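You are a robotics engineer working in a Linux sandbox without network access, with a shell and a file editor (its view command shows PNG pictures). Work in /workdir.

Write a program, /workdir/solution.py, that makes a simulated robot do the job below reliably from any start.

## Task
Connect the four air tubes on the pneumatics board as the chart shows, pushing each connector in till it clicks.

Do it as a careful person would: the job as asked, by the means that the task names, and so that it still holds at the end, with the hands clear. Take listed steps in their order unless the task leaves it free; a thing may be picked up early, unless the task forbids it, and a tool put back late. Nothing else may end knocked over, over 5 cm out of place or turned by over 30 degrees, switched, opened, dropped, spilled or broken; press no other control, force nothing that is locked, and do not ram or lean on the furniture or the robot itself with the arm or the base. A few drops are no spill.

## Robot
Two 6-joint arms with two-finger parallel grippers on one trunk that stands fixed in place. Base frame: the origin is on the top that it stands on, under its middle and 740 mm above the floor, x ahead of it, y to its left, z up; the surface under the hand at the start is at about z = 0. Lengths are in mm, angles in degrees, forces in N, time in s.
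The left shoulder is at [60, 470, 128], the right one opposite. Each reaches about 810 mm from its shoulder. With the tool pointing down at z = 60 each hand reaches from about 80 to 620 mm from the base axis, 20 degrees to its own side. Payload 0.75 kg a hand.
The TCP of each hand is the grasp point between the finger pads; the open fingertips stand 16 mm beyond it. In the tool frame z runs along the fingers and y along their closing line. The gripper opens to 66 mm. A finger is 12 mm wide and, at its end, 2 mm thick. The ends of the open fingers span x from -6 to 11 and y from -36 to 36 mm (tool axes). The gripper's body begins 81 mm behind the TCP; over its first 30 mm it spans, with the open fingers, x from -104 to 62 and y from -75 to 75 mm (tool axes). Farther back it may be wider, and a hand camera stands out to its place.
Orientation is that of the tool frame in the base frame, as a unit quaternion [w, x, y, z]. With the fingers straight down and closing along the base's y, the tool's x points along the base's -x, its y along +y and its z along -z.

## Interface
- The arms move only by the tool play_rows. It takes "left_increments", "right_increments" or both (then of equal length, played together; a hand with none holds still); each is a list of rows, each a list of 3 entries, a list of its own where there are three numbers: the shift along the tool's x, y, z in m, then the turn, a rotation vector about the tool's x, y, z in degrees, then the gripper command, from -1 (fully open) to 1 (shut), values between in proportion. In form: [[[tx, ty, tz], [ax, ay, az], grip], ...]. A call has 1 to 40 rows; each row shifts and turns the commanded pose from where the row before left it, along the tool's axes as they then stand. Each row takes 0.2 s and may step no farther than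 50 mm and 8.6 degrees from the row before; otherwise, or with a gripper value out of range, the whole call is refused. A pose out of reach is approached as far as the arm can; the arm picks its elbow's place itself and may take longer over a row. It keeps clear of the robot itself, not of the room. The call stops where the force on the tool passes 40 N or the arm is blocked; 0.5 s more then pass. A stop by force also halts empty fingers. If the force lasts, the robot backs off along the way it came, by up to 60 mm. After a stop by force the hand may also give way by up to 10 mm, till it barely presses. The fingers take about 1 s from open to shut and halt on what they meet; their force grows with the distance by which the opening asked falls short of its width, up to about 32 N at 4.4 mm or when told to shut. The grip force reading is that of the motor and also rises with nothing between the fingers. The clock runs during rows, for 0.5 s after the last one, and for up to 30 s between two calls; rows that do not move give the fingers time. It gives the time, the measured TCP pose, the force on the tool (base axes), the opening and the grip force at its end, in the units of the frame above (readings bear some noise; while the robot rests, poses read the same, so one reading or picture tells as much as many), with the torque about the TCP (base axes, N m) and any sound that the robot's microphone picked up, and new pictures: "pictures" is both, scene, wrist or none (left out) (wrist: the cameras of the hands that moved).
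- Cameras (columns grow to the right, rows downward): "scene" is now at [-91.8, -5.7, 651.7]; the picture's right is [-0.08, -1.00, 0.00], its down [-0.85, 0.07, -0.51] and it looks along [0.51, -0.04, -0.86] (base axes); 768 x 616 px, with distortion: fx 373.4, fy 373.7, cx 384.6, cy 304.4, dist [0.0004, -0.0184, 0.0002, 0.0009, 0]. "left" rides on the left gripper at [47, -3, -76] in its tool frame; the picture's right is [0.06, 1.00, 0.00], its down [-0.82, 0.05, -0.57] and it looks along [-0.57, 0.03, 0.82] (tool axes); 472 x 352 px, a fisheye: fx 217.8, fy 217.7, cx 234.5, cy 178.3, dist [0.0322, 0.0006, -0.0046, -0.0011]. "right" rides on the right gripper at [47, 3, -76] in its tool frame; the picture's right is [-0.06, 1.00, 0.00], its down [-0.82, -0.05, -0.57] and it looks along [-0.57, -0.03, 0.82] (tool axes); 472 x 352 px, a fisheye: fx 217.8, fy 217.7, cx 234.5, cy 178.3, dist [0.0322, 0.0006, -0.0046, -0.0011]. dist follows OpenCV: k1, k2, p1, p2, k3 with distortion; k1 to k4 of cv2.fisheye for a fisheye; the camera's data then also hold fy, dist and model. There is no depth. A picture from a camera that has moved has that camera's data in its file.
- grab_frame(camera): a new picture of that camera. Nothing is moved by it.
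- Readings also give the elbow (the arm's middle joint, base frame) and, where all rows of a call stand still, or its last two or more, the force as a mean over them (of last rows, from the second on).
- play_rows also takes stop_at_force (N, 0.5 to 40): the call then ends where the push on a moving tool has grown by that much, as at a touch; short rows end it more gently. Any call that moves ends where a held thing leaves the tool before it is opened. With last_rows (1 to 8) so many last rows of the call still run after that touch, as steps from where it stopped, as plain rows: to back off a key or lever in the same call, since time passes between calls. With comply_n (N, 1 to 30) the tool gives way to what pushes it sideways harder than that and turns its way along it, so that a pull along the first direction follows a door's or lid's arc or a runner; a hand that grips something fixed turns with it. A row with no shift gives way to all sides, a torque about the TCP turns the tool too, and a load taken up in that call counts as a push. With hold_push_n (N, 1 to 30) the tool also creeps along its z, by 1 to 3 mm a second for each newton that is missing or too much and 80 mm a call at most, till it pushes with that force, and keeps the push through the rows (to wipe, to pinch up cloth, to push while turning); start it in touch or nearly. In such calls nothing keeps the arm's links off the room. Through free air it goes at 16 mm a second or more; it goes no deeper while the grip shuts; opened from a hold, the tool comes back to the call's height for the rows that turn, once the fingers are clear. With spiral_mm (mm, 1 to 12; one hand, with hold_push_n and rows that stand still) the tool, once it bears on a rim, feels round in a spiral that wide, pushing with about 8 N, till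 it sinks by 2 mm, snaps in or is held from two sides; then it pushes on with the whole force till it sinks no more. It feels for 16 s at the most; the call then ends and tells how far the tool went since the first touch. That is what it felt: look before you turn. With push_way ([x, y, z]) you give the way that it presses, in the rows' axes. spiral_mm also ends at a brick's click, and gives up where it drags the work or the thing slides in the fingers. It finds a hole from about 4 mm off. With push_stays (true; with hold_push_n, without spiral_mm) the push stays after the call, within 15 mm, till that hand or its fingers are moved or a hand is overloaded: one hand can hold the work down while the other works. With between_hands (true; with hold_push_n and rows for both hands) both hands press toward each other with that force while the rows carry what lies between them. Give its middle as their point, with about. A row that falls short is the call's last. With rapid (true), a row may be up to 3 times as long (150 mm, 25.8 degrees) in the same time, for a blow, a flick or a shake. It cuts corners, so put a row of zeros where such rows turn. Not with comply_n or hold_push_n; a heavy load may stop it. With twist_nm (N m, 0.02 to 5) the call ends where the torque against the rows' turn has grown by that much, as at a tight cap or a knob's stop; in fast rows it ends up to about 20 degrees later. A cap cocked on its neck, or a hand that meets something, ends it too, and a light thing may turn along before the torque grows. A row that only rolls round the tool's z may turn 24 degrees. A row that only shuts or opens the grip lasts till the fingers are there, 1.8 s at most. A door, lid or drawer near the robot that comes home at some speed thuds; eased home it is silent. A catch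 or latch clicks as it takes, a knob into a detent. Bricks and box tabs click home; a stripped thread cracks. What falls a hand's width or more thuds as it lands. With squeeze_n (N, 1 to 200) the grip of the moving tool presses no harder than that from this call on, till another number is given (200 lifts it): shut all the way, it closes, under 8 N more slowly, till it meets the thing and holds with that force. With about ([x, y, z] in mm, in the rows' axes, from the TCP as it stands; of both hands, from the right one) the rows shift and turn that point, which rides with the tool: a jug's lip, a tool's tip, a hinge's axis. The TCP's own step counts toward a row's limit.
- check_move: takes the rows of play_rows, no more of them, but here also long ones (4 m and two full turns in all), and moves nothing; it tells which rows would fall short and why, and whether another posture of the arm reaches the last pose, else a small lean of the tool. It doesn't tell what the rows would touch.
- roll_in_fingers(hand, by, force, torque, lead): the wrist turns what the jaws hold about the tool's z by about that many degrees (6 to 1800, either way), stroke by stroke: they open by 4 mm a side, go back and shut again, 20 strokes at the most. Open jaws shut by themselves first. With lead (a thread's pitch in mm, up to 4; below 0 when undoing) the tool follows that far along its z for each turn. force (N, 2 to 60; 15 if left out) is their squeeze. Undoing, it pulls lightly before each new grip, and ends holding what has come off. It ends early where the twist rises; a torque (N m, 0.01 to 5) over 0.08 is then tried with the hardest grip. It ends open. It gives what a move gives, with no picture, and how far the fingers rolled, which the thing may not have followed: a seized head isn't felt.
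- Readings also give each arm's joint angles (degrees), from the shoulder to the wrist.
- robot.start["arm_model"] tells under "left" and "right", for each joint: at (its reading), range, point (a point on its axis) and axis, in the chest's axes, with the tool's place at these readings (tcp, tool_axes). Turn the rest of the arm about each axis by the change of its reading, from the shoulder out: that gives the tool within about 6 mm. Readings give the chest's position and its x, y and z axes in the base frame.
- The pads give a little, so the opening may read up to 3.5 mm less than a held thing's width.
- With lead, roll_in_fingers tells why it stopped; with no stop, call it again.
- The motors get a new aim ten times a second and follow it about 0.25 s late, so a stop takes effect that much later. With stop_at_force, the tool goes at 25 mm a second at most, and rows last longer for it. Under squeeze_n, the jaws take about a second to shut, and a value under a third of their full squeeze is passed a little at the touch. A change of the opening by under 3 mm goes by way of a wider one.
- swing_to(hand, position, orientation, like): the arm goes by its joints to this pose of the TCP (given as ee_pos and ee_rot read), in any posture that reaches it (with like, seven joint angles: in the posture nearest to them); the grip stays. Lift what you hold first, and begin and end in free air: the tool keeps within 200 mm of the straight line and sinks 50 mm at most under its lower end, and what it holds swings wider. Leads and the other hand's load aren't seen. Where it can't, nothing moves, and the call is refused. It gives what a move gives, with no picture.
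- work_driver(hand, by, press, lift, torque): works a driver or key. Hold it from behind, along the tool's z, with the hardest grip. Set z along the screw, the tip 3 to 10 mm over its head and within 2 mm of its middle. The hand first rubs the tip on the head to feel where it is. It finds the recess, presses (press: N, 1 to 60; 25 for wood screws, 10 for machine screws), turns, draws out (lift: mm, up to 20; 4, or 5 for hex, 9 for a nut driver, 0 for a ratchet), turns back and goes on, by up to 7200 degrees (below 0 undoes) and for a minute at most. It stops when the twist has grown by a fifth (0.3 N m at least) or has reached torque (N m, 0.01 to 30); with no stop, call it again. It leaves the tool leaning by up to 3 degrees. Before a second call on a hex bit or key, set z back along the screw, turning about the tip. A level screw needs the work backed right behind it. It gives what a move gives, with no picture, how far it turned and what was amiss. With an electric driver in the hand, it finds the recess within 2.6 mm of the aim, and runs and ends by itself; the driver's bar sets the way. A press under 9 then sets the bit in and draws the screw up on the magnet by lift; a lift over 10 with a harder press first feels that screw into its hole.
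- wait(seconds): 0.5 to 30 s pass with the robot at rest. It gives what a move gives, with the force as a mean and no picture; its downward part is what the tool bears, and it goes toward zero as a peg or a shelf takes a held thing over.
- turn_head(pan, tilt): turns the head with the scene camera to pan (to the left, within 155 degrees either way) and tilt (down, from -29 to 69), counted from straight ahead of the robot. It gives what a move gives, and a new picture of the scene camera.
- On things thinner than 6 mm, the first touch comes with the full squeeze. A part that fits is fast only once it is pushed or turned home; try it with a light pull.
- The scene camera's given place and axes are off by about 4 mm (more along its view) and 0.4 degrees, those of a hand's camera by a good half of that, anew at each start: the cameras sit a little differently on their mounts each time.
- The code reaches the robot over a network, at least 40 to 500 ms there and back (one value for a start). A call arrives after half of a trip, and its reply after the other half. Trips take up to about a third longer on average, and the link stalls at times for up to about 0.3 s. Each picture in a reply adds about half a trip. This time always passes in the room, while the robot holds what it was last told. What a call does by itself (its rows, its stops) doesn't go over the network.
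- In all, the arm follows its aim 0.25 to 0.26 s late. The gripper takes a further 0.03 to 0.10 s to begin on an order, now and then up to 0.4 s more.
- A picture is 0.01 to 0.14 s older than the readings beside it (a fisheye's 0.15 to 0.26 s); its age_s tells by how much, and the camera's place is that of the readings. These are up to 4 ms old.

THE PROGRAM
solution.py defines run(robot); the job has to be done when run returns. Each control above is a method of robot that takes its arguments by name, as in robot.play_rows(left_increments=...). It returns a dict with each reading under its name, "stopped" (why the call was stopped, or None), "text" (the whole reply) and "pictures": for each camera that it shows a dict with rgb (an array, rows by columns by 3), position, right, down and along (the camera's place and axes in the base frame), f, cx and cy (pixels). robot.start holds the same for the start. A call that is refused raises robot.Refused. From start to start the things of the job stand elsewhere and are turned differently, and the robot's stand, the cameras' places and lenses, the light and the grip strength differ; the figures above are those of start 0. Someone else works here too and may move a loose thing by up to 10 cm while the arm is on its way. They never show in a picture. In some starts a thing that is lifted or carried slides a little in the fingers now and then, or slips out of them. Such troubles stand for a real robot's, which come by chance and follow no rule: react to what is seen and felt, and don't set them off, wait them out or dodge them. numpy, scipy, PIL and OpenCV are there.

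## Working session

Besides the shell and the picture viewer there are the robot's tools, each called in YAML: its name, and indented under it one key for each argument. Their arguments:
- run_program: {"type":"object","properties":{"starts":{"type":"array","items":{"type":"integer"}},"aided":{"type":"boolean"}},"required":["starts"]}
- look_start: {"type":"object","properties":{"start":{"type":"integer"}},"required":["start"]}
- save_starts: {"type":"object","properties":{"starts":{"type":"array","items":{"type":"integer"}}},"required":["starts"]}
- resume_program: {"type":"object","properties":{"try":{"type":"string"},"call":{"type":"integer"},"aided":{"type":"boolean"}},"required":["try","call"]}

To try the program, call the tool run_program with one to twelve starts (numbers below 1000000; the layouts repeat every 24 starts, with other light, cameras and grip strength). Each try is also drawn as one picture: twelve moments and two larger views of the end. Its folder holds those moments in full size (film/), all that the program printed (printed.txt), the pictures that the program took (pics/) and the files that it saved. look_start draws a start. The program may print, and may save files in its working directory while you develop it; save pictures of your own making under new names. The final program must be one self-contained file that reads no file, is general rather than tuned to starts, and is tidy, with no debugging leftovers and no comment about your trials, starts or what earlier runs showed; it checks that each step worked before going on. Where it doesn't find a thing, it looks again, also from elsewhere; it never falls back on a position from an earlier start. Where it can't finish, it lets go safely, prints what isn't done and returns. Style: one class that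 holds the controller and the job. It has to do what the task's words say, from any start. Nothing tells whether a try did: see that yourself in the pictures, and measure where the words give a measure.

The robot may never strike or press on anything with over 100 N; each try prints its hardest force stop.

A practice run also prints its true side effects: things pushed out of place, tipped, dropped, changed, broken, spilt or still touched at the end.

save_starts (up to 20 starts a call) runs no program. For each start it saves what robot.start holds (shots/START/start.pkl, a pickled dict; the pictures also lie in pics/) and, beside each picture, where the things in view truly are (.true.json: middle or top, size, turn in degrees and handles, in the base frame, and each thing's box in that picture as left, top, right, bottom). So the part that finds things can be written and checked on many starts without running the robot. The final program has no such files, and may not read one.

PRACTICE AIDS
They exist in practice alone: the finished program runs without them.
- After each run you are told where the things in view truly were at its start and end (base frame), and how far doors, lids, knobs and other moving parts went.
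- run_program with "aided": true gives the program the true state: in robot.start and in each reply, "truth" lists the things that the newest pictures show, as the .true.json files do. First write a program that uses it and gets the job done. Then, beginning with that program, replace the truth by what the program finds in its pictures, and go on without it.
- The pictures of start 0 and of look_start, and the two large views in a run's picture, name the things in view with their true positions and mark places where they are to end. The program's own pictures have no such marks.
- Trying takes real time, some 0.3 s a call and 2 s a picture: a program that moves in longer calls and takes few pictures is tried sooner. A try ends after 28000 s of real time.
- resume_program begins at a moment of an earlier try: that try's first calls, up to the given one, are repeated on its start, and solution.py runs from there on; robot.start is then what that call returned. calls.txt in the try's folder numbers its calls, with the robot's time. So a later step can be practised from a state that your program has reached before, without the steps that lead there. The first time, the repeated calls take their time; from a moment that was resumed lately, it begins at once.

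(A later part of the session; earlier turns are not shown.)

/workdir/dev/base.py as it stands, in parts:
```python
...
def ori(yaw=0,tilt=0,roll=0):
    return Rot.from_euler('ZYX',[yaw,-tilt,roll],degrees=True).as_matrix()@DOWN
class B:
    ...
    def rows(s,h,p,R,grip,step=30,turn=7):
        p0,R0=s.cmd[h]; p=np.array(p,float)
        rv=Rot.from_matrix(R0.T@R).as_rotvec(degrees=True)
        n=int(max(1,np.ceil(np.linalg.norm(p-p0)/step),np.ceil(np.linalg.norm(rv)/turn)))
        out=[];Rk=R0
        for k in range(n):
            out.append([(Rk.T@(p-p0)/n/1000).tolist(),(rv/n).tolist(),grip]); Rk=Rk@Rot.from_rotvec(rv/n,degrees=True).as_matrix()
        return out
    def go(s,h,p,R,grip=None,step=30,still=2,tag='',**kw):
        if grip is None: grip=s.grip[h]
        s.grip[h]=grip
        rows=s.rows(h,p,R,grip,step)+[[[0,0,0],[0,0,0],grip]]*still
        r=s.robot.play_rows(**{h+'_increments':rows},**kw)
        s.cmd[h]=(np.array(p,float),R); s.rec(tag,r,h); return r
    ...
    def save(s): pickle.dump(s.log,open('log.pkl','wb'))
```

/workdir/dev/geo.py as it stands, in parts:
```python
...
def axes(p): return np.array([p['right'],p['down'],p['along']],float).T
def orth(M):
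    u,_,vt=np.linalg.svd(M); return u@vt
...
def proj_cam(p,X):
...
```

run_program:
  starts: [0]
  aided: true

```text
start 0: the program ran to its end; ended at 27 s after 14 calls; force stops 0; side effects: pn blue tube b is still touched; pn red tube b is still touched; picture: runs/004_start0/film.png
truly, at the start (base frame, mm): yellow air tube middle [196.0, -210.0, 3.0]; yellow connector middle [296.0, -172.0, 7.0], turned -84.0 degrees; yellow connector middle [302.0, -226.0, 7.0], turned -85.0 degrees; blue air tube middle [252.0, 51.0, 3.0]; blue connector middle [349.0, 95.0, 7.0], turned -80.0 degrees; blue connector middle [358.0, 42.0, 7.0], turned -80.0 degrees; black air tube middle [294.0, -242.0, 3.0]; black connector middle [371.0, -168.0, 7.0], turned -61.0 degrees; black connector middle [397.0, -216.0, 7.0], turned -61.0 degrees; red air tube middle [242.0, -85.0, 3.0]; red connector middle [327.0, -21.0, 7.0], turned -68.0 degrees; red connector middle [348.0, -71.0, 7.0], turned -68.0 degrees; exhaust silencer middle [420.0, 334.0, 32.0], turned -90.0 degrees; valve terminal leaflet middle [587.0, 570.0, 133.0], turned -90.0 degrees; solenoid coil middle [341.0, 352.0, 14.0], turned -90.0 degrees; exhaust silencer middle [420.0, 282.0, 32.0], turned -90.0 degrees
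truly, at the end (base frame, mm): yellow air tube middle [196.0, -210.0, 3.0]; yellow connector middle [296.0, -172.0, 7.0], turned -84.0 degrees; yellow connector middle [302.0, -226.0, 7.0], turned -85.0 degrees; blue air tube middle [248.0, 21.0, 3.0]; blue connector middle [349.0, 96.0, 7.0], turned -77.0 degrees; blue connector middle [336.0, -80.0, 6.0], turned -121.0 degrees; black air tube middle [294.0, -242.0, 3.0]; black connector middle [371.0, -168.0, 7.0], turned -61.0 degrees; black connector middle [397.0, -216.0, 7.0], turned -61.0 degrees; red air tube middle [235.0, -94.0, 3.0]; red connector middle [321.0, -86.0, 6.0], turned -108.0 degrees; red connector middle [349.0, -100.0, 6.0], turned -84.0 degrees; circuit chart middle [599.0, -130.0, 133.0], turned -90.0 degrees; exhaust silencer middle [420.0, 334.0, 32.0], turned -90.0 degrees; valve terminal leaflet middle [587.0, 570.0, 133.0], turned -90.0 degrees; solenoid coil middle [341.0, 352.0, 14.0], turned -90.0 degrees
4 -0.2 -0.5] F [-3.8, -8.4, 1.4] w 66.1 0.1 stop None 
9  t 16.2 cmd [ 390. -154.   50.] err [-1.6 -2.5 -1.3] rot [-0.7 -0.3  0.2] F [-4.4, -7.0, 2.7] w 23.5 0.1 stop None 
10  t 18.5 cmd [370. -18.  60.] err [ 1.7 -3.5 -2.5] rot [-0.7 -0.2 -0.2] F [-3.6, -11.3, 0.7] w 23.5 0.1 stop None 
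11  t 20.8 cmd [370. 107.  60.] err [ 5.3 -2.4  4.6] rot [-0.2 -0.4 -0.2] F [-1.6, -6.5, 6.2] w 23.5 0.1 stop None 
t: 20.8
left_ee_pos: [395.7, 468.0, 260.8]
left_ee_rot: [-0.01, 0.0, 1.0, 0.001]
left_wrist_force: [0.3, 0.1, -0.6]
left_mean force: [-0.31, 0.17, -0.14]
left_wrist_torque: [0.02, -0.01, 0.03]
left_grip_width: 65.9
left_gripper_force: 0.1
left_joint angles: [0.4, -3.5, 0.0, 87.9, -0.1, 96.8, 0.4]
left_elbow: [98.7, 468.7, 430.0]
right_ee_pos: [375.3, 104.6, 64.6]
right_ee_rot: [0.386, 0.001, 0.922, -0.002]
right_wrist_force: [-1.6, -6.5, 6.2]
right_mean force: [-2.92, -11.4, 4.2]
right_wrist_torque: [-0.01, 0.0, -0.01]
right_grip_width: 23.5
right_gripper_force: 0.1
right_joint angles: [73.3, 70.3, 0.0, 13.5, -43.5, 82.8, 73.8]
right_elbow: [148.0, -179.2, 172.1]
right joints allow a turn about the tool's z of: [100.0, -250.0]
chest position: [0.1, -0.0, 128.1]
chest axes: [[1.0, 0.0, 0.0], [0.0, 1.0, 0.0], [0.0, 0.0, 1.0]]
head pan, tilt: [-4.8, 59.0]
12  t 21.9 cmd [370. 107.  60.] err [ 5.2 -2.3  4.8] rot [ -0.2 -15.4  -0.2] F [-1.6, -6.0, 5.9] w 23.5 0.0 stop None 
13  t 23.9 cmd [330.  42.  40.] err [  9.   -5.4 -24.4] rot [ -1.7 -14.8   0.2] F [4.7, 15.6, -4.7] w 23.5 0.0 stop None 
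14  t 26.3 cmd [330. -71.  40.] err [  7.   -1.2 -18.7] rot [ -1.  -14.8   0.2] F [5.6, 10.8, -2.7] w 23.5 0.1 stop None 
t: 26.3
left_ee_pos: [395.6, 468.0, 260.8]
left_ee_rot: [-0.01, 0.0, 1.0, 0.001]
left_wrist_force: [-0.1, 0.0, -0.2]
left_mean force: [0.37, 0.14, -0.2]
left_wrist_torque: [0.03, -0.02, 0.05]
left_grip_width: 65.9
left_gripper_force: 0.0
left_joint angles: [0.4, -3.5, 0.0, 87.9, -0.1, 96.8, 0.3]
left_elbow: [98.7, 468.7, 430.0]
right_ee_pos: [337.0, -72.2, 21.3]
right_ee_rot: [0.125, -0.174, 0.976, -0.031]
right_wrist_force: [5.6, 10.8, -2.7]
right_mean force: [5.18, 10.9, -3.18]
right_wrist_torque: [0.08, -0.07, -0.02]
right_grip_width: 23.5
right_gripper_force: 0.1
right_joint angles: [60.6, 29.3, 0.0, 89.9, -16.2, 55.5, 48.9]
right_elbow: [159.6, -294.8, 361.6]
right joints allow a turn about the tool's z of: [120.0, -220.0]
chest position: [0.1, -0.0, 128.1]
chest axes: [[1.0, 0.0, 0.0], [0.0, 1.0, 0.0], [0.0, 0.0, 1.0]]
head pan, tilt: [-4.8, 59.0]
```

```bash
cd /workdir; ls runs/004_start0 runs/004_start0/pics | head -70 | tr '\n' ' '; cat runs/004_start0/calls.txt; grep -v '^left\|^right\|^chest\|^head' runs/004_start0/printed.txt; python3 -c "
import pickle
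L=pickle.load(open('runs/004_start0/log.pkl','rb'))
print(L[12][2]['text'][:300]); print([k for k in L[12][2]])
for l in L:
    t=l[2].get('truth')
    if t: print([x['name'] for x in (t if isinstance(t,list) else t['things']) if 'conn' not in x['name'] and 'tube' not in x['name']])
print([x for x in L[-1][2]['truth'] if 'chart' in x['name']])
"
```

```text
runs/004_start0: calls.txt film film.png log.pkl pics printed.txt solution.py  runs/004_start0/pics: 000_left.json 000_left.png 000_right.json 000_right.png 000_scene.json 000_scene.png 002_right.json 002_right.png 002_scene.json 002_scene.png 003_right.json 003_right.png 004_right.json 004_right.png 004_scene.json 004_scene.png 005_right.json 005_right.png 005_scene.json 005_scene.png 006_right.json 006_right.png 006_scene.json 006_scene.png 007_right.json 007_right.png 008_right.json 008_right.png 009_right.json 009_right.png 009_scene.json 009_scene.png 010_right.json 010_right.png 010_scene.json 010_scene.png 011_right.json 011_right.png 011_scene.json 011_scene.png 012_right.json 012_right.png 012_scene.json 012_scene.png 013_right.json 013_right.png 013_scene.json 013_scene.png 014_right.json 014_right.png 014_scene.json 014_scene.png 1 1.2 s play_rows
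2 3.1 s play_rows
3 5.2 s play_rows
4 7.3 s play_rows
5 8.9 s play_rows
6 10.9 s play_rows
7 12.8 s play_rows
8 14.3 s play_rows
9 16.2 s play_rows
10 18.5 s play_rows
11 20.8 s play_rows
12 21.9 s play_rows
13 23.9 s play_rows
14 26.3 s play_rows
1 still t 1.2 cmd [ 335.5 -360.1  267.4] err [ 0.1  0.  -0.1] rot [0. 0. 0.] F [3.6, 1.6, 2.4] w 66.1 0.0 stop None 
t: 1.2
dict_keys(['stopped', 'text', 't', 'left_ee_pos', 'left_ee_rot', 'left_wrist_force', 'left_mean force', 'left_wrist_torque', 'left_grip_width', 'left_gripper_force', 'left_joint angles', 'left_elbow', 'right_ee_pos', 'right_ee_rot', 'right_wrist_force', 'right_mean force', 'right_wrist_torque', 'right_grip_width', 'right_gripper_force', 'right_joint angles', 'right_elbow', "right joints allow a turn about the tool's z of", 'chest position', 'chest axes', 'head pan, tilt', 'truth', 'pictures'])
2  t 3.1 cmd [ 300. -280.  200.] err [ 2.3 -0.9  3.1] rot [ 0.2 -0.5  0. ] F [1.5, 0.1, 4.2] w 66.1 0.2 stop None 
t: 3.1
3  t 5.2 cmd [ 330. -280.  100.] err [1.5 2.2 4.2] rot [ 0.1 -0.5  0.1] F [-0.5, 1.3, 3.7] w 66.1 0.1 stop None 
4  t 7.3 cmd [ 330. -280.  100.] err [ 3.1 -1.4 -0.7] rot [-0.6  0.1 -0.3] F [6.5, 5.7, -0.1] w 66.1 0.0 stop None 
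5  t 8.9 cmd [ 370. -280.   60.] err [-3.5 -1.6 -0.4] rot [-0.6  0.2  0.3] F [-6.9, -4.5, 1.4] w 66.1 0.1 stop None 
6  t 10.9 cmd [ 370. -280.   60.] err [ 3.6 -0.2  4.5] rot [ 0.3 -0.3 -0.4] F [1.6, -0.6, 3.7] w 66.1 0.1 stop None 
7  t 12.8 cmd [ 370. -200.   60.] err [ 0.3 -4.5  0.1] rot [-0.2 -0.  -0.6] F [-4.1, -8.1, 1.3] w 66.1 0.0 stop None 
8  t 14.3 cmd [ 370. -154.   60.] err [ 1.7 -5.   0.3] rot [-0.4 -0.2 -0.5] F [-3.8, -8.4, 1.4] w 66.1 0.1 stop None 
9  t 16.2 cmd [ 390. -154.   50.] err [-1.6 -2.5 -1.3] rot [-0.7 -0.3  0.2] F [-4.4, -7.0, 2.7] w 23.5 0.1 stop None 
10  t 18.5 cmd [370. -18.  60.] err [ 1.7 -3.5 -2.5] rot [-0.7 -0.2 -0.2] F [-3.6, -11.3, 0.7] w 23.5 0.1 stop None 
11  t 20.8 cmd [370. 107.  60.] err [ 5.3 -2.4  4.6] rot [-0.2 -0.4 -0.2] F [-1.6, -6.5, 6.2] w 23.5 0.1 stop None 
t: 20.8
12  t 21.9 cmd [370. 107.  60.] err [ 5.2 -2.3  4.8] rot [ -0.2 -15.4  -0.2] F [-1.6, -6.0, 5.9] w 23.5 0.0 stop None 
13  t 23.9 cmd [330.  42.  40.] err [  9.   -5.4 -24.4] rot [ -1.7 -14.8   0.2] F [4.7, 15.6, -4.7] w 23.5 0.0 stop None 
14  t 26.3 cmd [330. -71.  40.] err [  7.   -1.2 -18.7] rot [ -1.  -14.8   0.2] F [5.6, 10.8, -2.7] w 23.5 0.1 stop None 
t: 26.3
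t: 21.9
left_ee_pos: [395.7, 468.0, 260.8]
left_ee_rot: [-0.01, 0.0, 1.0, 0.001]
left_wrist_force: [-0.5, 0.1, 0.1]
left_wrist_torque: [0.01, -0.05, -0.04]
left_grip_width: 65.9
left_gripper_force: 0.0
left_joint angles: [0.4, -3.5, 0.0, 87.9, -0.1, 96.8, 0.3]
left_elbow: [98.7, 468.7, 430.0]
right_
['stopped', 'text', 't', 'left_ee_pos', 'left_ee_rot', 'left_wrist_force', 'left_wrist_torque', 'left_grip_width', 'left_gripper_force', 'left_joint angles', 'left_elbow', 'right_ee_pos', 'right_ee_rot', 'right_wrist_force', 'right_wrist_torque', 'right_grip_width', 'right_gripper_force', 'right_joint angles', 'right_elbow', 'right hand out of reach, approached as far as the arm can', "right joints allow a turn about the tool's z of", 'chest position', 'chest axes', 'head pan, tilt', 'truth', 'pictures']
['exhaust silencer', 'valve terminal leaflet', 'solenoid coil', 'exhaust silencer']
['exhaust silencer', 'valve terminal leaflet', 'solenoid coil', 'exhaust silencer']
['exhaust silencer', 'valve terminal leaflet', 'solenoid coil', 'exhaust silencer']
['exhaust silencer', 'valve terminal leaflet', 'solenoid coil', 'exhaust silencer']
['exhaust silencer', 'valve terminal leaflet', 'solenoid coil', 'circuit chart']
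['exhaust silencer', 'circuit chart', 'valve terminal leaflet', 'solenoid coil']
['circuit chart', 'exhaust silencer', 'valve terminal leaflet', 'solenoid coil']
['circuit chart', 'exhaust silencer', 'valve terminal leaflet', 'solenoid coil']
['circuit chart', 'exhaust silencer', 'valve terminal leaflet', 'solenoid coil']
['circuit chart', 'exhaust silencer', 'valve terminal leaflet', 'solenoid coil']
['circuit chart', 'exhaust silencer', 'valve terminal leaflet', 'solenoid coil']
['exhaust silencer', 'solenoid coil', 'silencer stand', 'solenoid coil', 'exhaust silencer']
['exhaust silencer', 'solenoid coil', 'silencer stand', 'solenoid coil', 'exhaust silencer']
['solenoid coil', 'exhaust silencer', 'exhaust silencer', 'solenoid coil', 'valve terminal leaflet', 'solenoid coil']
['circuit chart', 'exhaust silencer', 'valve terminal leaflet', 'solenoid coil']
[{'name': 'circuit chart', 'centre': [599.0, -130.0, 133.0], 'size': [420.0, 193.0, 265.0], 'yaw': -90.0, 'tilt': 0, 'foot_top_z': [0.0, 265.0]}]
```

View /workdir/runs/004_start0/film.png

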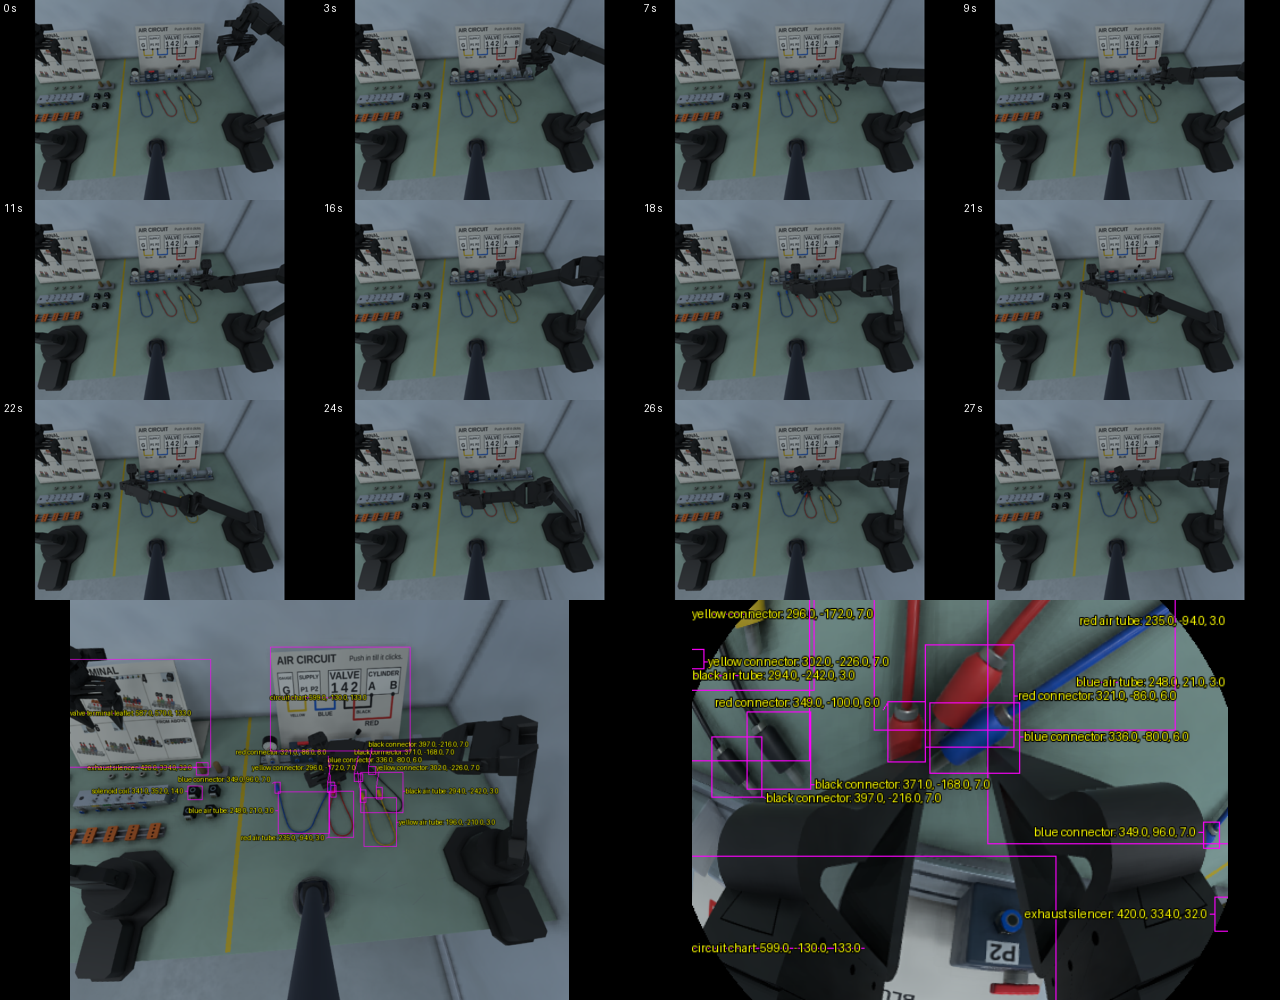

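```bash
cd /workdir; cat > dev/mont.py <<'EOF'
import sys, cv2, numpy as np
def mont(files,out,cols=3,scale=1.0,crop=None,labels=None):
    ims=[]
    for i,f in enumerate(files):
        im=cv2.imread(f) if isinstance(f,str) else np.ascontiguousarray(f[...,::-1])
        if crop: im=im[crop[1]:crop[3],crop[0]:crop[2]]
        im=cv2.resize(im,None,fx=scale,fy=scale,interpolation=cv2.INTER_CUBIC if scale>=1 else cv2.INTER_AREA)
        lab=labels[i] if labels else (f.split('/')[-1][:-4] if isinstance(f,str) else str(i))
        cv2.putText(im,lab,(3,14),0,0.5,(0,255,255),1); ims.append(im)
    h=max(i.shape[0] for i in ims); w=max(i.shape[1] for i in ims); rows=-(-len(ims)//cols)
    W=np.zeros((rows*h,cols*w,3),np.uint8)
    for k,im in enumerate(ims): W[k//cols*h:k//cols*h+im.shape[0],k%cols*w:k%cols*w+im.shape[1]]=im
    cv2.imwrite(out,W)
if __name__=='__main__':
    run=sys.argv[1]; cols=int(sys.argv[2]); sc=float(sys.argv[3])
    import glob
    fs=[]
    for a in sys.argv[4:]:
        n,c=a.split(':') if ':' in a else (a,'[lr]')
        fs+=sorted(glob.glob(f'runs/{run}*/pics/{int(n):03d}_{c}*.png'))
    mont(fs,'v/m.png',cols,sc)
EOF
python3 dev/mont.py 004 3 1.3 3 4 5 6 8 9 10 11 14
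```

```text
(no output)
```

View /workdir/v/m.png

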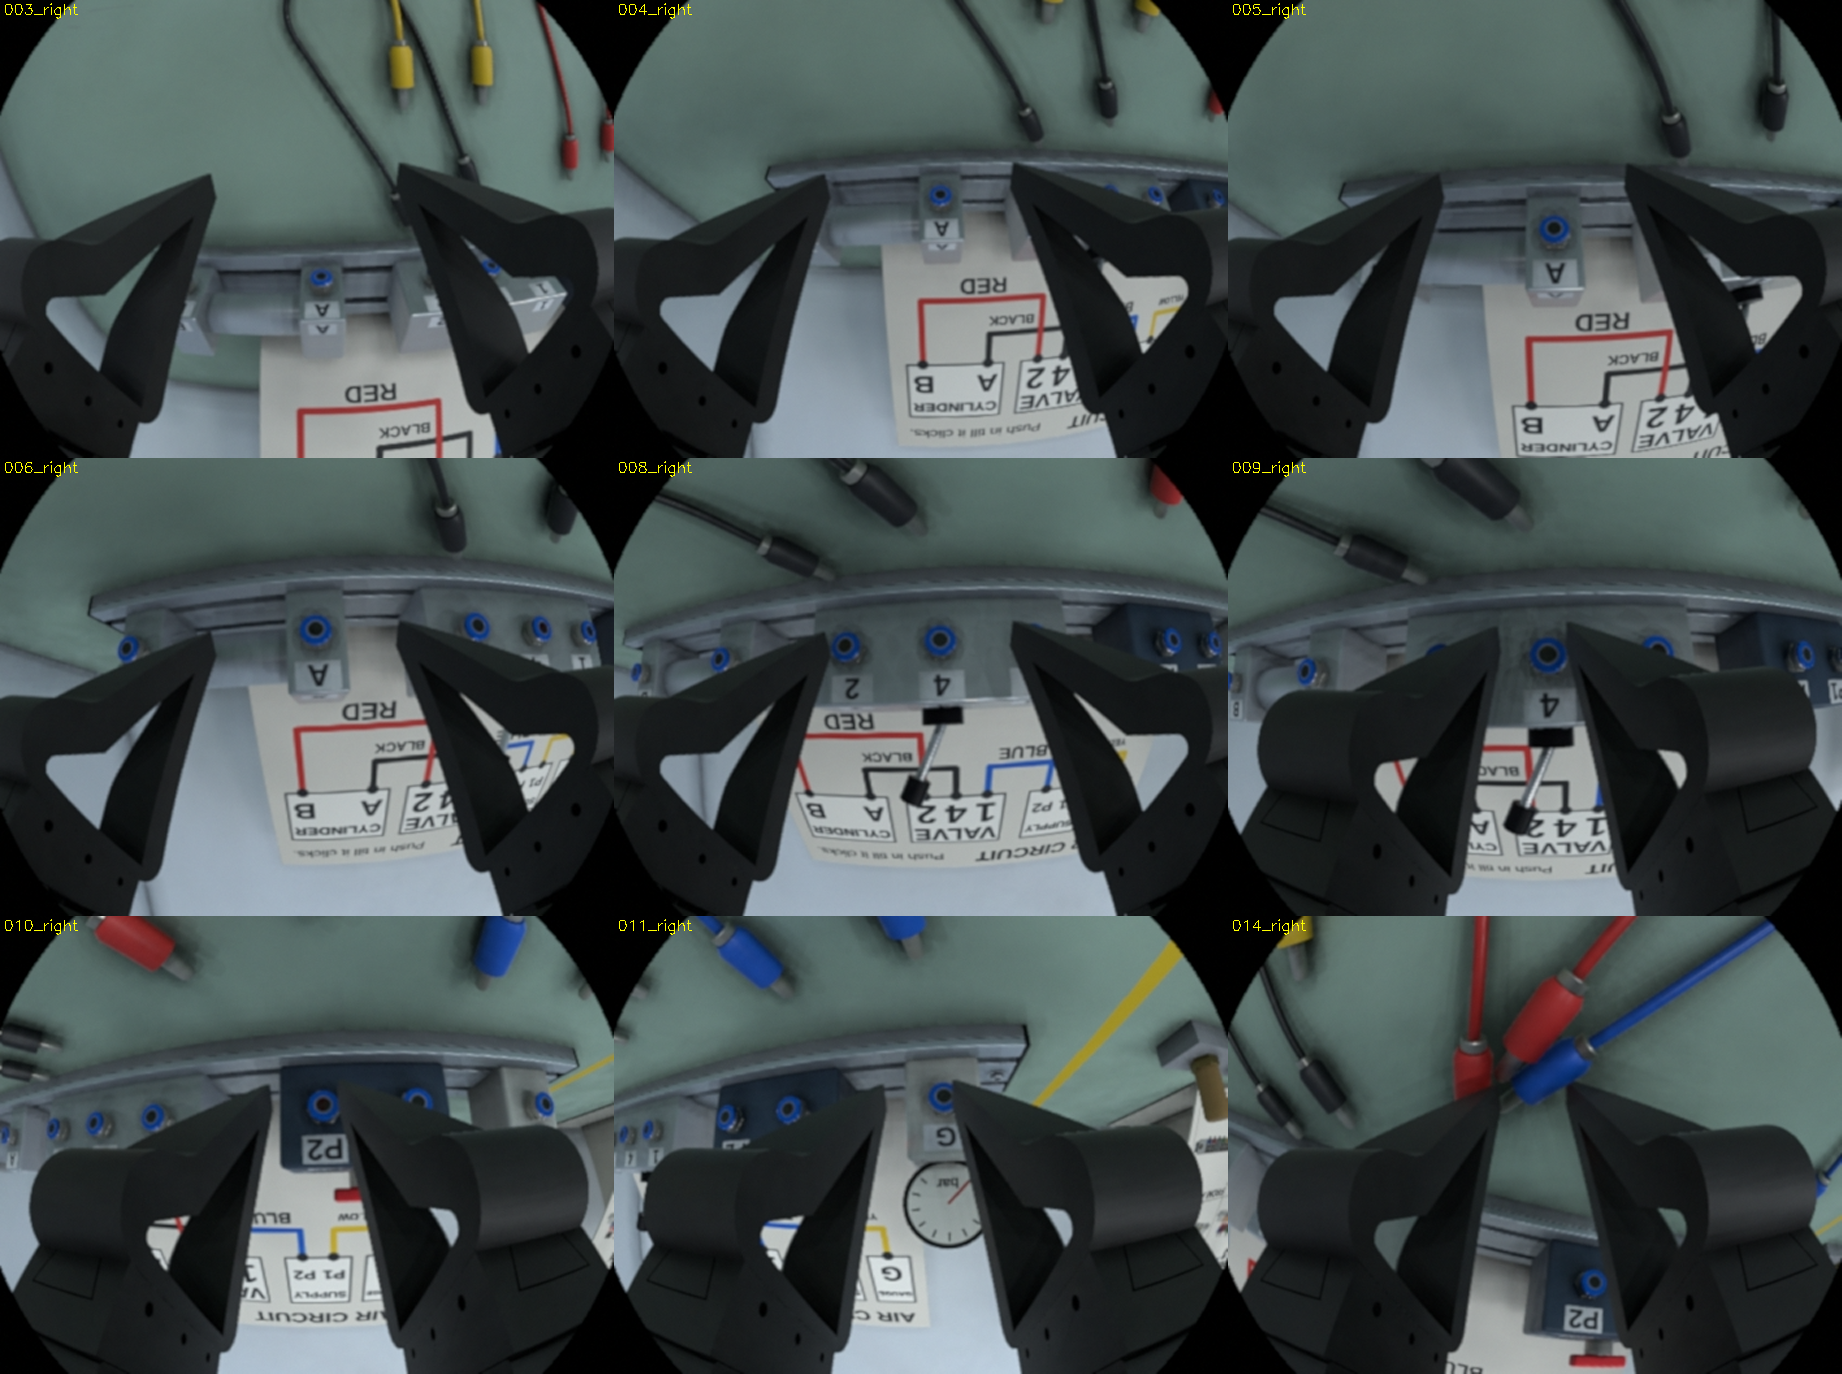

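```bash
cd /workdir; cat > dev/k1.py <<'EOF'
import sys; sys.path.insert(0,'dev')
from geo import *
import pickle, json, itertools
from scipy.optimize import least_squares
def quat2R(q): return Rot.from_quat([q[1],q[2],q[3],q[0]]).as_matrix()
# camera pose from truth boxes
def corners(t):
    y=np.radians(t['yaw']+90); a=np.array([np.cos(y),np.sin(y),0]); b=np.array([-a[1],a[0],0])
    return np.array([np.array(t['centre'])+a*i*19+b*j*6.5+np.array([0,0,k*6.5]) for i,j,k in itertools.product((-1,1),repeat=3)])
for i in range(0,24,2):
    s=pickle.load(open(f'shots/{i}/start.pkl','rb'))
    for cam in ('right',):
        p=s['pictures'][cam]; T=[t for t in json.load(open(f'shots/{i}/pics/000_{cam}.true.json'))['things'] if 'connector' in t['name'] and 'box' in t]
        if len(T)<4: continue
        R0=orth(axes(p)); tcp=np.array(s[cam+'_ee_pos'])
        def res(x):
            D=Rot.from_rotvec(x[3:],degrees=True).as_matrix(); R=D@R0; o=tcp+D@(p['position']-tcp)+x[:3]
            out=[]
            for t in T:
                uv=proj_cam(p,(corners(t)-o)@R); out+=list(np.r_[uv.min(0),uv.max(0)]-t['box'])
            return np.array(out)
        r=least_squares(res,np.zeros(6))
        print(i,cam,len(T),'rms0 %.1f'%res(np.zeros(6)).std(),'rms %.2f'%r.fun.std(),r.x.round(1))
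s=pickle.load(open('shots/0/start.pkl','rb'))
for h in('left','right'):
    m=s['arm_model'][h]; P=np.array(m['point']); 
    print(np.linalg.norm(P[3]-P[1]),np.linalg.norm(P[5]-P[3]),np.linalg.norm(np.array(m['tcp'])-P[5]))
EOF
python3 dev/k1.py
```

```text
0 right 8 rms0 5.8 rms 1.80 [-19.   -3.1 -14.2  -0.8  -4.4  -1.8]
2 right 8 rms0 3.5 rms 1.56 [-38.8  -5.8 -18.6   0.   -6.2  -1.2]
4 right 8 rms0 5.1 rms 1.86 [ -6.2   5.1 -32.4   4.6  -1.4   0.9]
6 right 7 rms0 11.6 rms 1.53 [-32.  -12.8 -38.2  -3.  -11.3   2.9]
8 right 8 rms0 2.1 rms 1.26 [-16.1   1.4  -4.2   0.   -4.8  -0.1]
10 right 8 rms0 15.7 rms 2.17 [ 3.6 10.2 -8.9 -3.5 -3.7 -6.4]
12 right 8 rms0 4.8 rms 1.49 [-24.6  -9.  -11.5  -0.3  -6.2   4.5]
14 right 8 rms0 9.2 rms 1.95 [-28.2   4.8   9.2   1.7  -4.3   2.2]
16 right 8 rms0 11.4 rms 1.03 [-13.9   6.4   2.5   3.3  -0.2   1.6]
18 right 8 rms0 7.2 rms 0.87 [-10.6 -14.5 -19.    0.6  -5.8   1.9]
20 right 8 rms0 2.0 rms 1.72 [-38.2 -14.1 -29.2   3.6  -9.2   1.1]
22 right 8 rms0 4.3 rms 3.47 [-36.9   9.7   8.2  -0.4  -9.4  -0.9]
305.87401001065786 299.9510126670687 199.7346740052913
305.90825422011744 299.96936510250504 199.7373525407804
```

```bash
cd /workdir; cat > dev/kin.py <<'EOF'
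import numpy as np
from scipy.spatial.transform import Rotation as Rot
L1=np.hypot(300,60); A1=np.arctan2(60,300); L2=300.; L3=199.75
SH={'right':np.array([60.,-470,128]),'left':np.array([60.,470,128])}
SG={'right':1.,'left':-1.}
def Rx(a): c,s=np.cos(a),np.sin(a); return np.array([[1,0,0],[0,c,-s],[0,s,c]])
def Ry(a): c,s=np.cos(a),np.sin(a); return np.array([[c,0,s],[0,1,0],[-s,0,c]])
def Rz(a): c,s=np.cos(a),np.sin(a); return np.array([[c,-s,0],[s,c,0],[0,0,1]])
TOOL=np.array([[0,0,1.],[0,1,0],[-1,0,0]])
def fk(h,q):
    a=np.radians(q); g=SG[h]
    R=Rz(g*a[0]); p=SH[h]+R@Ry(a[1])@np.array([60.,0,300])
    R=R@Ry(a[1]+a[2]-np.pi/2); p=p+R[:,0]*L2
    R=R@Rx(g*a[3])@Ry(a[4])@Rx(g*a[5])
    return p+R[:,0]*L3,R@TOOL
def ik(h,p,R):
    g=SG[h]; w=np.array(p)-R[:,2]*L3-SH[h]; r=np.hypot(w[0],w[1]); d=np.linalg.norm(w)
    if d>L1+L2-1e-6: return None
    a0=np.arctan2(w[1],w[0]); up=np.arctan2(r,w[2])-np.arccos((L1*L1+d*d-L2*L2)/(2*L1*d))
    bend=np.pi-np.arccos((L1*L1+L2*L2-d*d)/(2*L1*L2))
    a1=up-A1; a2=bend+A1
    M=(Rz(a0)@Ry(a1+a2-np.pi/2)).T@R@TOOL.T
    a4=np.arccos(np.clip(M[0,0],-1,1)); a3=np.arctan2(M[1,0],-M[2,0]); a5=np.arctan2(M[0,1],M[0,2])
    return np.degrees([g*a0,a1,a2,g*a3,a4,g*a5])
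def jac(h,q):
    p,R=fk(h,q); J=np.zeros((6,6))
    for i in range(6):
        d=np.zeros(6); d[i]=1e-3; p1,R1=fk(h,q+d); J[:3,i]=(p1-p)*1e3; J[3:,i]=Rot.from_matrix(R1@R.T).as_rotvec(degrees=True)*1e3
    return J
def quat2R(q): return Rot.from_quat([q[1],q[2],q[3],q[0]]).as_matrix()
def joints(r,h): return np.array(r[h+'_joint angles'])[[0,1,3,4,5,6]]
EOF
python3 -c "
import sys; sys.path.insert(0,'dev')
from kin import *
import pickle
np.set_printoptions(suppress=True,linewidth=200)
L=pickle.load(open('runs/004_start0/log.pkl','rb'))
for tag,cmd,r in L[:12]:
  for h in (('right',) if cmd else ('left','right')):
    q=joints(r,h); p,R=fk(h,q); pm=np.array(r[h+'_ee_pos']); Rm=quat2R(r[h+'_ee_rot'])
    qm=ik(h,pm,Rm)
    print((p-pm).round(1),Rot.from_matrix(R@Rm.T).as_rotvec(degrees=True).round(1),(qm-q).round(1),q, (q-ik(h,*cmd[h])).round(2) if cmd else '')
"

```

```text
[ 0.4 -0.1 -0.1] [-0.   0.1  0. ] [-0.  -0.1  0.1 -0.  -0.1 -0. ] [ 0.4 -3.5 87.9 -0.1 96.7  0.4] 
[0.3 0.4 0.3] [-0.1 -0.   0.1] [-0.1 -0.1  0.1  0.1 -0.1  0. ] [ 21.8 -10.8  94.4   0.   97.5  21.7] 
[0.2 0.4 0.4] [-0.1 -0.   0.1] [-0.1 -0.1  0.1  0.1 -0.1  0. ] [ 21.8 -10.8  94.4   0.   97.5  21.7] [ 0.09  0.09 -0.14 -0.06  0.06 -0.01]
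[-0.  -0.   0.2] [-0.1  0.   0. ] [-0.1 -0.1  0.1  0.1 -0.1 -0.1] [ 38.1  -9.9 105.8  -0.2  83.7  38.1] [-0.27 -0.1  -0.53 -0.2   0.22 -0.27]
[-0.1  0.3 -0.6] [-0.   0.2  0. ] [-0.  -0.2  0.1 -0.1 -0.   0.1] [ 35.4  -0.2 114.8  -0.1  65.1  35.3] [ 0.27 -0.02 -0.73 -0.1   0.45  0.17]
[0.4 0.4 0.2] [0.  0.  0.1] [ 0.  -0.   0.1 -0.1  0.   0.2] [ 47.7 -10.3 132.8 -34.1  42.1  70.3] [-0.46  0.66 -0.61 -0.08  0.35 -0.47]
[0.5 0.4 0.1] [0.  0.  0.1] [ 0.  -0.1  0.1 -0.1  0.   0.3] [ 42.4  -1.1 131.9 -38.9  32.6  72. ] [ 0.28 -0.33  0.39  0.1   0.4  -0.48]
[0.2 0.6 0.1] [ 0.  -0.   0.1] [ 0.  -0.   0.   0.1  0.1 -0. ] [ 47.9  -0.7 138.9 -77.9  32.6 114. ] [-0.49 -0.34 -0.67  0.71 -0.04 -1.08]
[ 0.5  0.7 -0.3] [-0.1  0.   0.1] [ 0.  -0.1  0.2 -0.1  0.   0.2] [ 57.7   9.1 126.3 -68.8  40.3 111.7] [-0.29 -0.14  0.24  0.13  0.32 -0.13]
[0.1 0.7 0.2] [-0.   0.1  0.1] [ 0.  -0.   0.2 -0.3  0.   0.4] [ 61.5  14.8 117.3 -64.1  44.2 108.8] [-0.4  -0.19  0.22  0.09  0.34 -0.29]
[-0.1  0.4  0.1] [-0.1  0.   0. ] [-0.  -0.   0.1 -0.2 -0.1  0.3] [ 59.4  17.7 115.7 -66.5  42.1 109.1] [ 0.25 -0.01  0.48 -0.55  0.44  0.14]
[-0.4  0.4 -0.7] [-0.1 -0.   0. ] [-0.1 -0.2  0.1  0.  -0.1  0. ] [ 69.4  34.4  84.3 -53.   56.8  98. ] [-0.13  0.29  0.28 -0.42  0.27  0.05]
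[-0.3  0.5  0.2] [0.1 0.  0.1] [-0.  -0.1  0.2 -0.   0.   0. ] [ 73.3  70.3  13.5 -43.5  82.8  73.8] [-0.4   0.41 -1.56 -0.27  0.58 -0.99]
```

```bash
cd /workdir; python3 -c "
import sys; sys.path.insert(0,'dev')
from mont import *
def c(n,u,v,r=30):
    im=cv2.imread(f'runs/004_start0/pics/{n:03d}_right.png')[...,::-1]
    im=np.clip((im/255.)**0.75*290,0,255).astype(np.uint8)
    return cv2.getRectSubPix(im,(2*r,2*r),(u,v))
mont([c(9,246,150),c(10,248,145),c(8,178,145),c(9,440,150),c(3,247,218),c(8,65,153),c(10,112,25,40),c(11,108,35,40),c(14,240,85,40),c(3,309,55),c(9,115,78,40),c(8,205,30,40)],'v/m.png',4,5)
"
```

```text
(no output)
```

View /workdir/v/m.png

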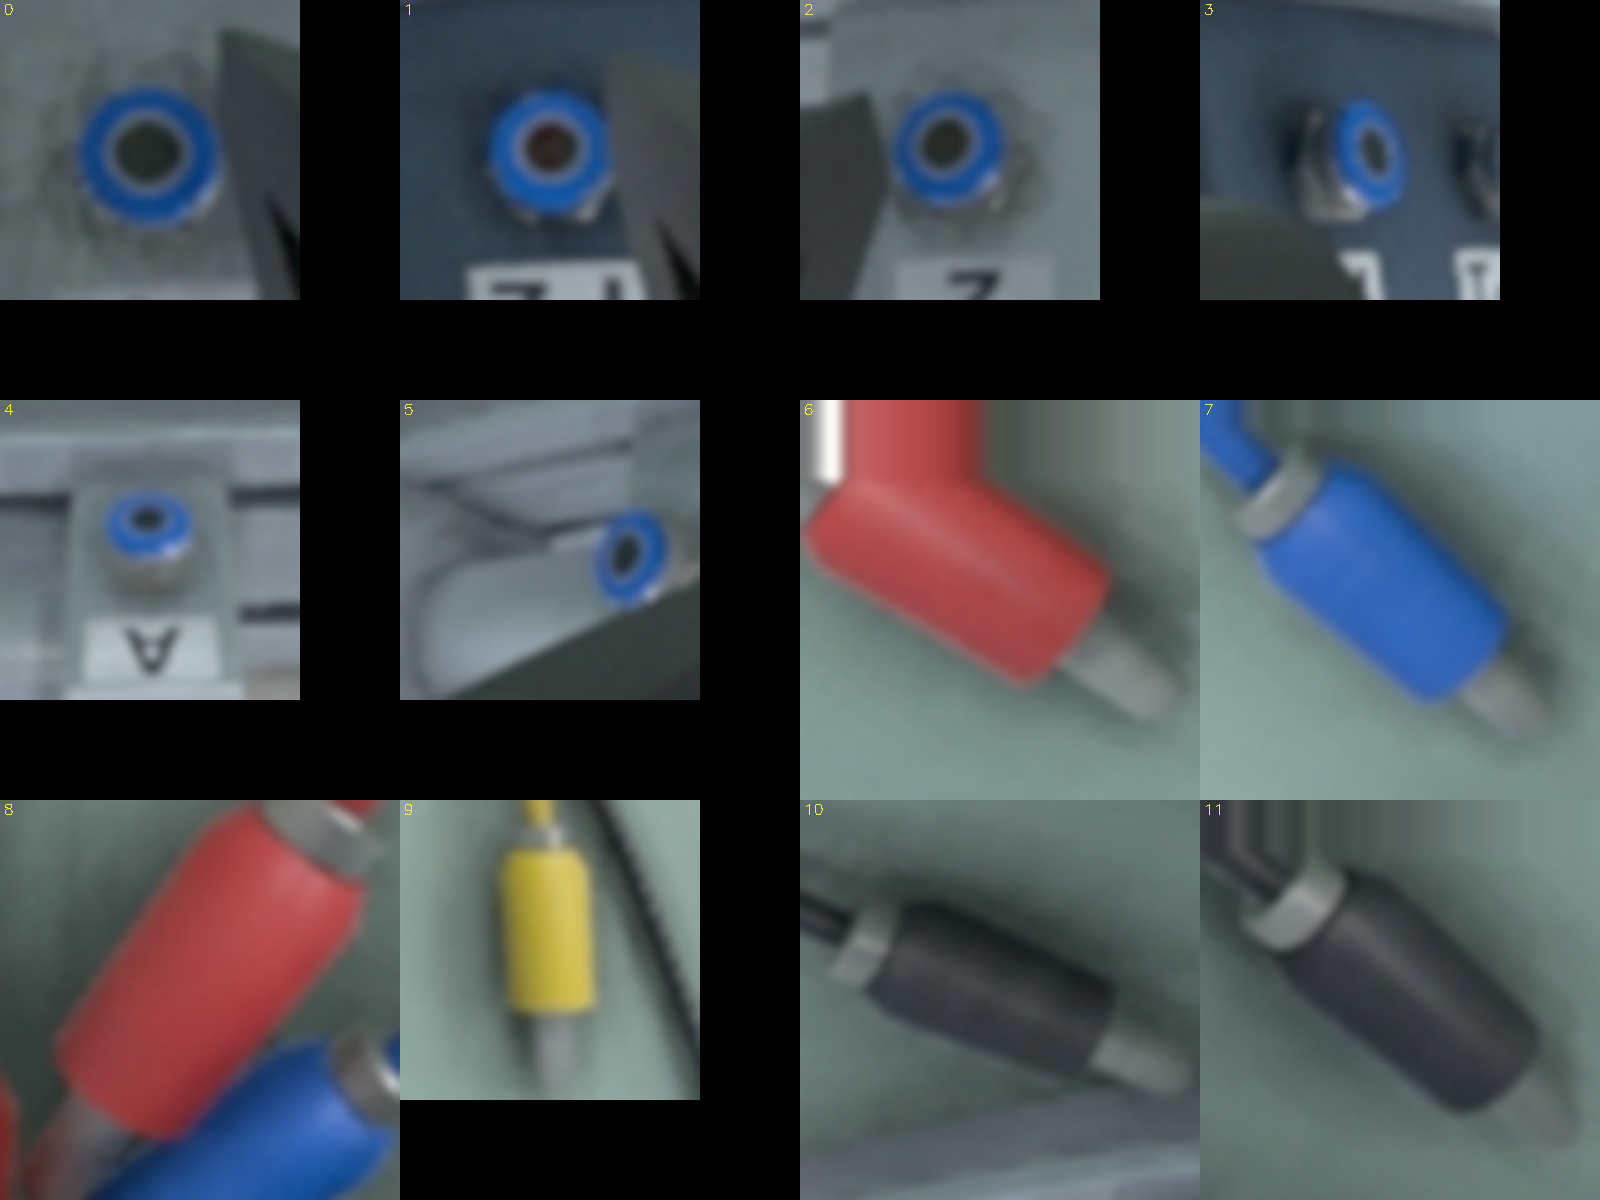

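```bash
cd /workdir; cat > dev/e2.py <<'EOF'
def run(robot):
    b=B(robot); h='right'
    try:
        r=b.go(h,[300,-280,200],ori(0,0),pictures='none')
        print(robot.check_move(right_increments=b.rows(h,[500,200,100],ori(0,0),-1)))
        for P in ([380,-370,80],[380,-160,80],[380,20,80]):
            r=b.go(h,P,ori(0,30),pictures='wrist')
            q0=ik(h,P,ori(0,30))
            for k in [1,2,3,4,5,6,5,4,3,2,1,0,-1,-2,-3,-4,-5,-6,-5,-4,-3,-2,-1,0,1,2,3]:
                p,R=fk(h,q0+0.25*k*np.array([1,1,-1,1,1,1.]))
                b.go(h,p,R,still=0,pictures='none',tag='st')
            robot.wait(seconds=2); b.go(h,p,R,still=0,pictures='none',tag='st')
        t=[t for t in robot.start['truth'] if t['name']=='red connector'][1]
        yaw=t['yaw']+90; R=ori(yaw,30); a=np.array([np.cos(np.radians(yaw)),np.sin(np.radians(yaw)),0])
        c=np.array(t['centre'])
        p=c-a*(5+8); p[2]=70
        b.go(h,p,R,grip=0,pictures='wrist',tag='above')
        p[2]=35; b.go(h,p,R,pictures='wrist',tag='low')
        for z in (28,24,20,16,12,8):
            p[2]=z; b.go(h,p,R,pictures='wrist' if z in(20,8) else 'none',tag='down')
    finally: b.save()
EOF
cat dev/kin.py dev/base.py dev/e2.py > solution.py
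```

```text
(no output)
```

run_program:
  starts: [0]
  aided: true

```text
start 0: the program ran to its end; ended at 103 s after 100 calls; force stops 0; side effects: none; picture: runs/005_start0/film.png
truly, at the start (base frame, mm): yellow air tube middle [196.0, -210.0, 3.0]; yellow connector middle [296.0, -172.0, 7.0], turned -84.0 degrees; yellow connector middle [302.0, -226.0, 7.0], turned -85.0 degrees; blue air tube middle [252.0, 51.0, 3.0]; blue connector middle [349.0, 95.0, 7.0], turned -80.0 degrees; blue connector middle [358.0, 42.0, 7.0], turned -80.0 degrees; black air tube middle [294.0, -242.0, 3.0]; black connector middle [371.0, -168.0, 7.0], turned -61.0 degrees; black connector middle [397.0, -216.0, 7.0], turned -61.0 degrees; red air tube middle [242.0, -85.0, 3.0]; red connector middle [327.0, -21.0, 7.0], turned -68.0 degrees; red connector middle [348.0, -71.0, 7.0], turned -68.0 degrees; exhaust silencer middle [420.0, 334.0, 32.0], turned -90.0 degrees; valve terminal leaflet middle [587.0, 570.0, 133.0], turned -90.0 degrees; solenoid coil middle [341.0, 352.0, 14.0], turned -90.0 degrees; exhaust silencer middle [420.0, 282.0, 32.0], turned -90.0 degrees
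truly, at the end (base frame, mm): yellow air tube middle [196.0, -210.0, 3.0]; yellow connector middle [296.0, -172.0, 7.0], turned -84.0 degrees; yellow connector middle [302.0, -226.0, 7.0], turned -85.0 degrees; blue air tube middle [252.0, 51.0, 3.0]; blue connector middle [349.0, 95.0, 7.0], turned -80.0 degrees; blue connector middle [358.0, 42.0, 7.0], turned -80.0 degrees; black air tube middle [294.0, -242.0, 3.0]; black connector middle [371.0, -168.0, 7.0], turned -61.0 degrees; black connector middle [397.0, -216.0, 7.0], turned -61.0 degrees; red air tube middle [242.0, -85.0, 3.0]; red connector middle [327.0, -21.0, 7.0], turned -68.0 degrees; red connector middle [348.0, -71.0, 7.0], turned -68.0 degrees; circuit chart middle [599.0, -130.0, 133.0], turned -90.0 degrees; exhaust silencer middle [420.0, 334.0, 32.0], turned -90.0 degrees; valve terminal leaflet middle [587.0, 570.0, 133.0], turned -90.0 degrees; solenoid coil middle [341.0, 352.0, 14.0], turned -90.0 degrees
5.1] rot [-1.5  0.4  0.1] F [7.5, 17.8, -1.4] w 66.1 0.0 stop None 
77 st t 79.1 cmd [393.2  12.3  87.9] err [ -2.6   0.9 -16.6] rot [-1.8  0.5 -0.2] F [5.9, 14.2, -1.1] w 66.1 0.1 stop None 
78 st t 80.0 cmd [395.8  10.7  89.4] err [ -3.4   1.4 -15.7] rot [-1.8  0.6  0.3] F [7.2, 16.6, -1.6] w 66.1 0.1 stop None 
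79 st t 80.8 cmd [393.2  12.3  87.9] err [ -0.5  -0.3 -14. ] rot [-1.8  0.2  0.3] F [3.7, 8.9, -2.3] w 66.1 0.0 stop None 
80 st t 81.7 cmd [390.6  13.8  86.3] err [  2.1  -1.7 -12.3] rot [-1.5 -0.1 -0. ] F [5.8, 12.5, -1.1] w 66.1 0.1 stop None 
81 st t 82.5 cmd [388.   15.4  84.7] err [  3.7  -3.4 -11.4] rot [-1.6  0.  -0.1] F [0.3, -0.8, -1.6] w 66.1 0.2 stop None 
82 st t 83.4 cmd [385.3  16.9  83.1] err [ 3.6 -4.8 -9.8] rot [-1.7  0.1 -0.1] F [-3.6, -8.3, -3.3] w 66.1 0.0 stop None 
83 st t 84.3 cmd [382.7  18.5  81.6] err [ 3.2 -4.7 -7.3] rot [-1.5  0.  -0.2] F [-4.6, -12.2, -1.7] w 66.1 0.1 stop None 
84 st t 85.2 cmd [380.  20.  80.] err [ 2.9 -4.  -4.9] rot [-1.3 -0.4  0. ] F [-3.0, -8.4, -0.5] w 66.1 0.0 stop None 
85 st t 86.0 cmd [377.3  21.5  78.4] err [ 3.8 -4.3 -3.2] rot [-1.4 -0.6  0. ] F [-6.3, -15.9, -0.6] w 66.1 0.0 stop None 
86 st t 86.9 cmd [374.6  23.   76.9] err [ 3.7 -4.2 -3.5] rot [-1.  -0.2  0. ] F [-6.0, -15.0, -0.6] w 66.1 0.1 stop None 
87 st t 87.8 cmd [371.9  24.5  75.3] err [ 3.8 -4.1 -2.7] rot [-1.  -0.4 -0.1] F [-4.2, -10.6, 0.1] w 66.1 0.0 stop None 
88 st t 91.3 cmd [371.9  24.5  75.3] err [ 3.6 -3.7 -2.8] rot [-1.  -0.4 -0.1] F [-4.3, -8.7, 1.0] w 66.1 0.0 stop None 
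89 above t 93.2 cmd [335.9 -75.9  70. ] err [-0.9  0.5 -7.7] rot [-1.4 -0.  -0. ] F [3.9, 9.9, -1.2] w 32.8 0.1 stop None 
90 low t 94.7 cmd [335.9 -75.9  35. ] err [0.3 2.  3.1] rot [-0.2 -0.8  0.2] F [0.6, 1.4, 2.8] w 32.8 0.0 stop None 
91 down t 96.1 cmd [335.9 -75.9  28. ] err [0.2 1.8 3.2] rot [-0.3 -0.8  0.2] F [-0.4, 1.3, 3.8] w 32.8 0.0 stop None 
92 down t 97.4 cmd [335.9 -75.9  24. ] err [0.3 1.6 3.3] rot [-0.3 -0.8  0.2] F [0.5, 3.2, 4.5] w 32.8 0.0 stop None 
93 down t 98.7 cmd [335.9 -75.9  20. ] err [0.6 1.5 2.9] rot [-0.3 -0.8  0.2] F [0.9, 1.4, 3.7] w 32.8 0.1 stop None 
94 down t 100.0 cmd [335.9 -75.9  16. ] err [0.7 1.6 2.9] rot [-0.3 -0.7  0.2] F [0.2, 1.2, 3.7] w 32.8 0.0 stop None 
95 down t 101.3 cmd [335.9 -75.9  12. ] err [0.9 2.1 6.6] rot [-0.1 -0.9  0. ] F [-3.0, 0.6, 10.5] w 32.4 0.1 stop None 
96 down t 102.6 cmd [335.9 -75.9   8. ] err [ 1.   2.4 10.3] rot [-0.1 -1.2  0.2] F [-5.8, -5.3, 17.2] w 31.9 0.0 stop None
```

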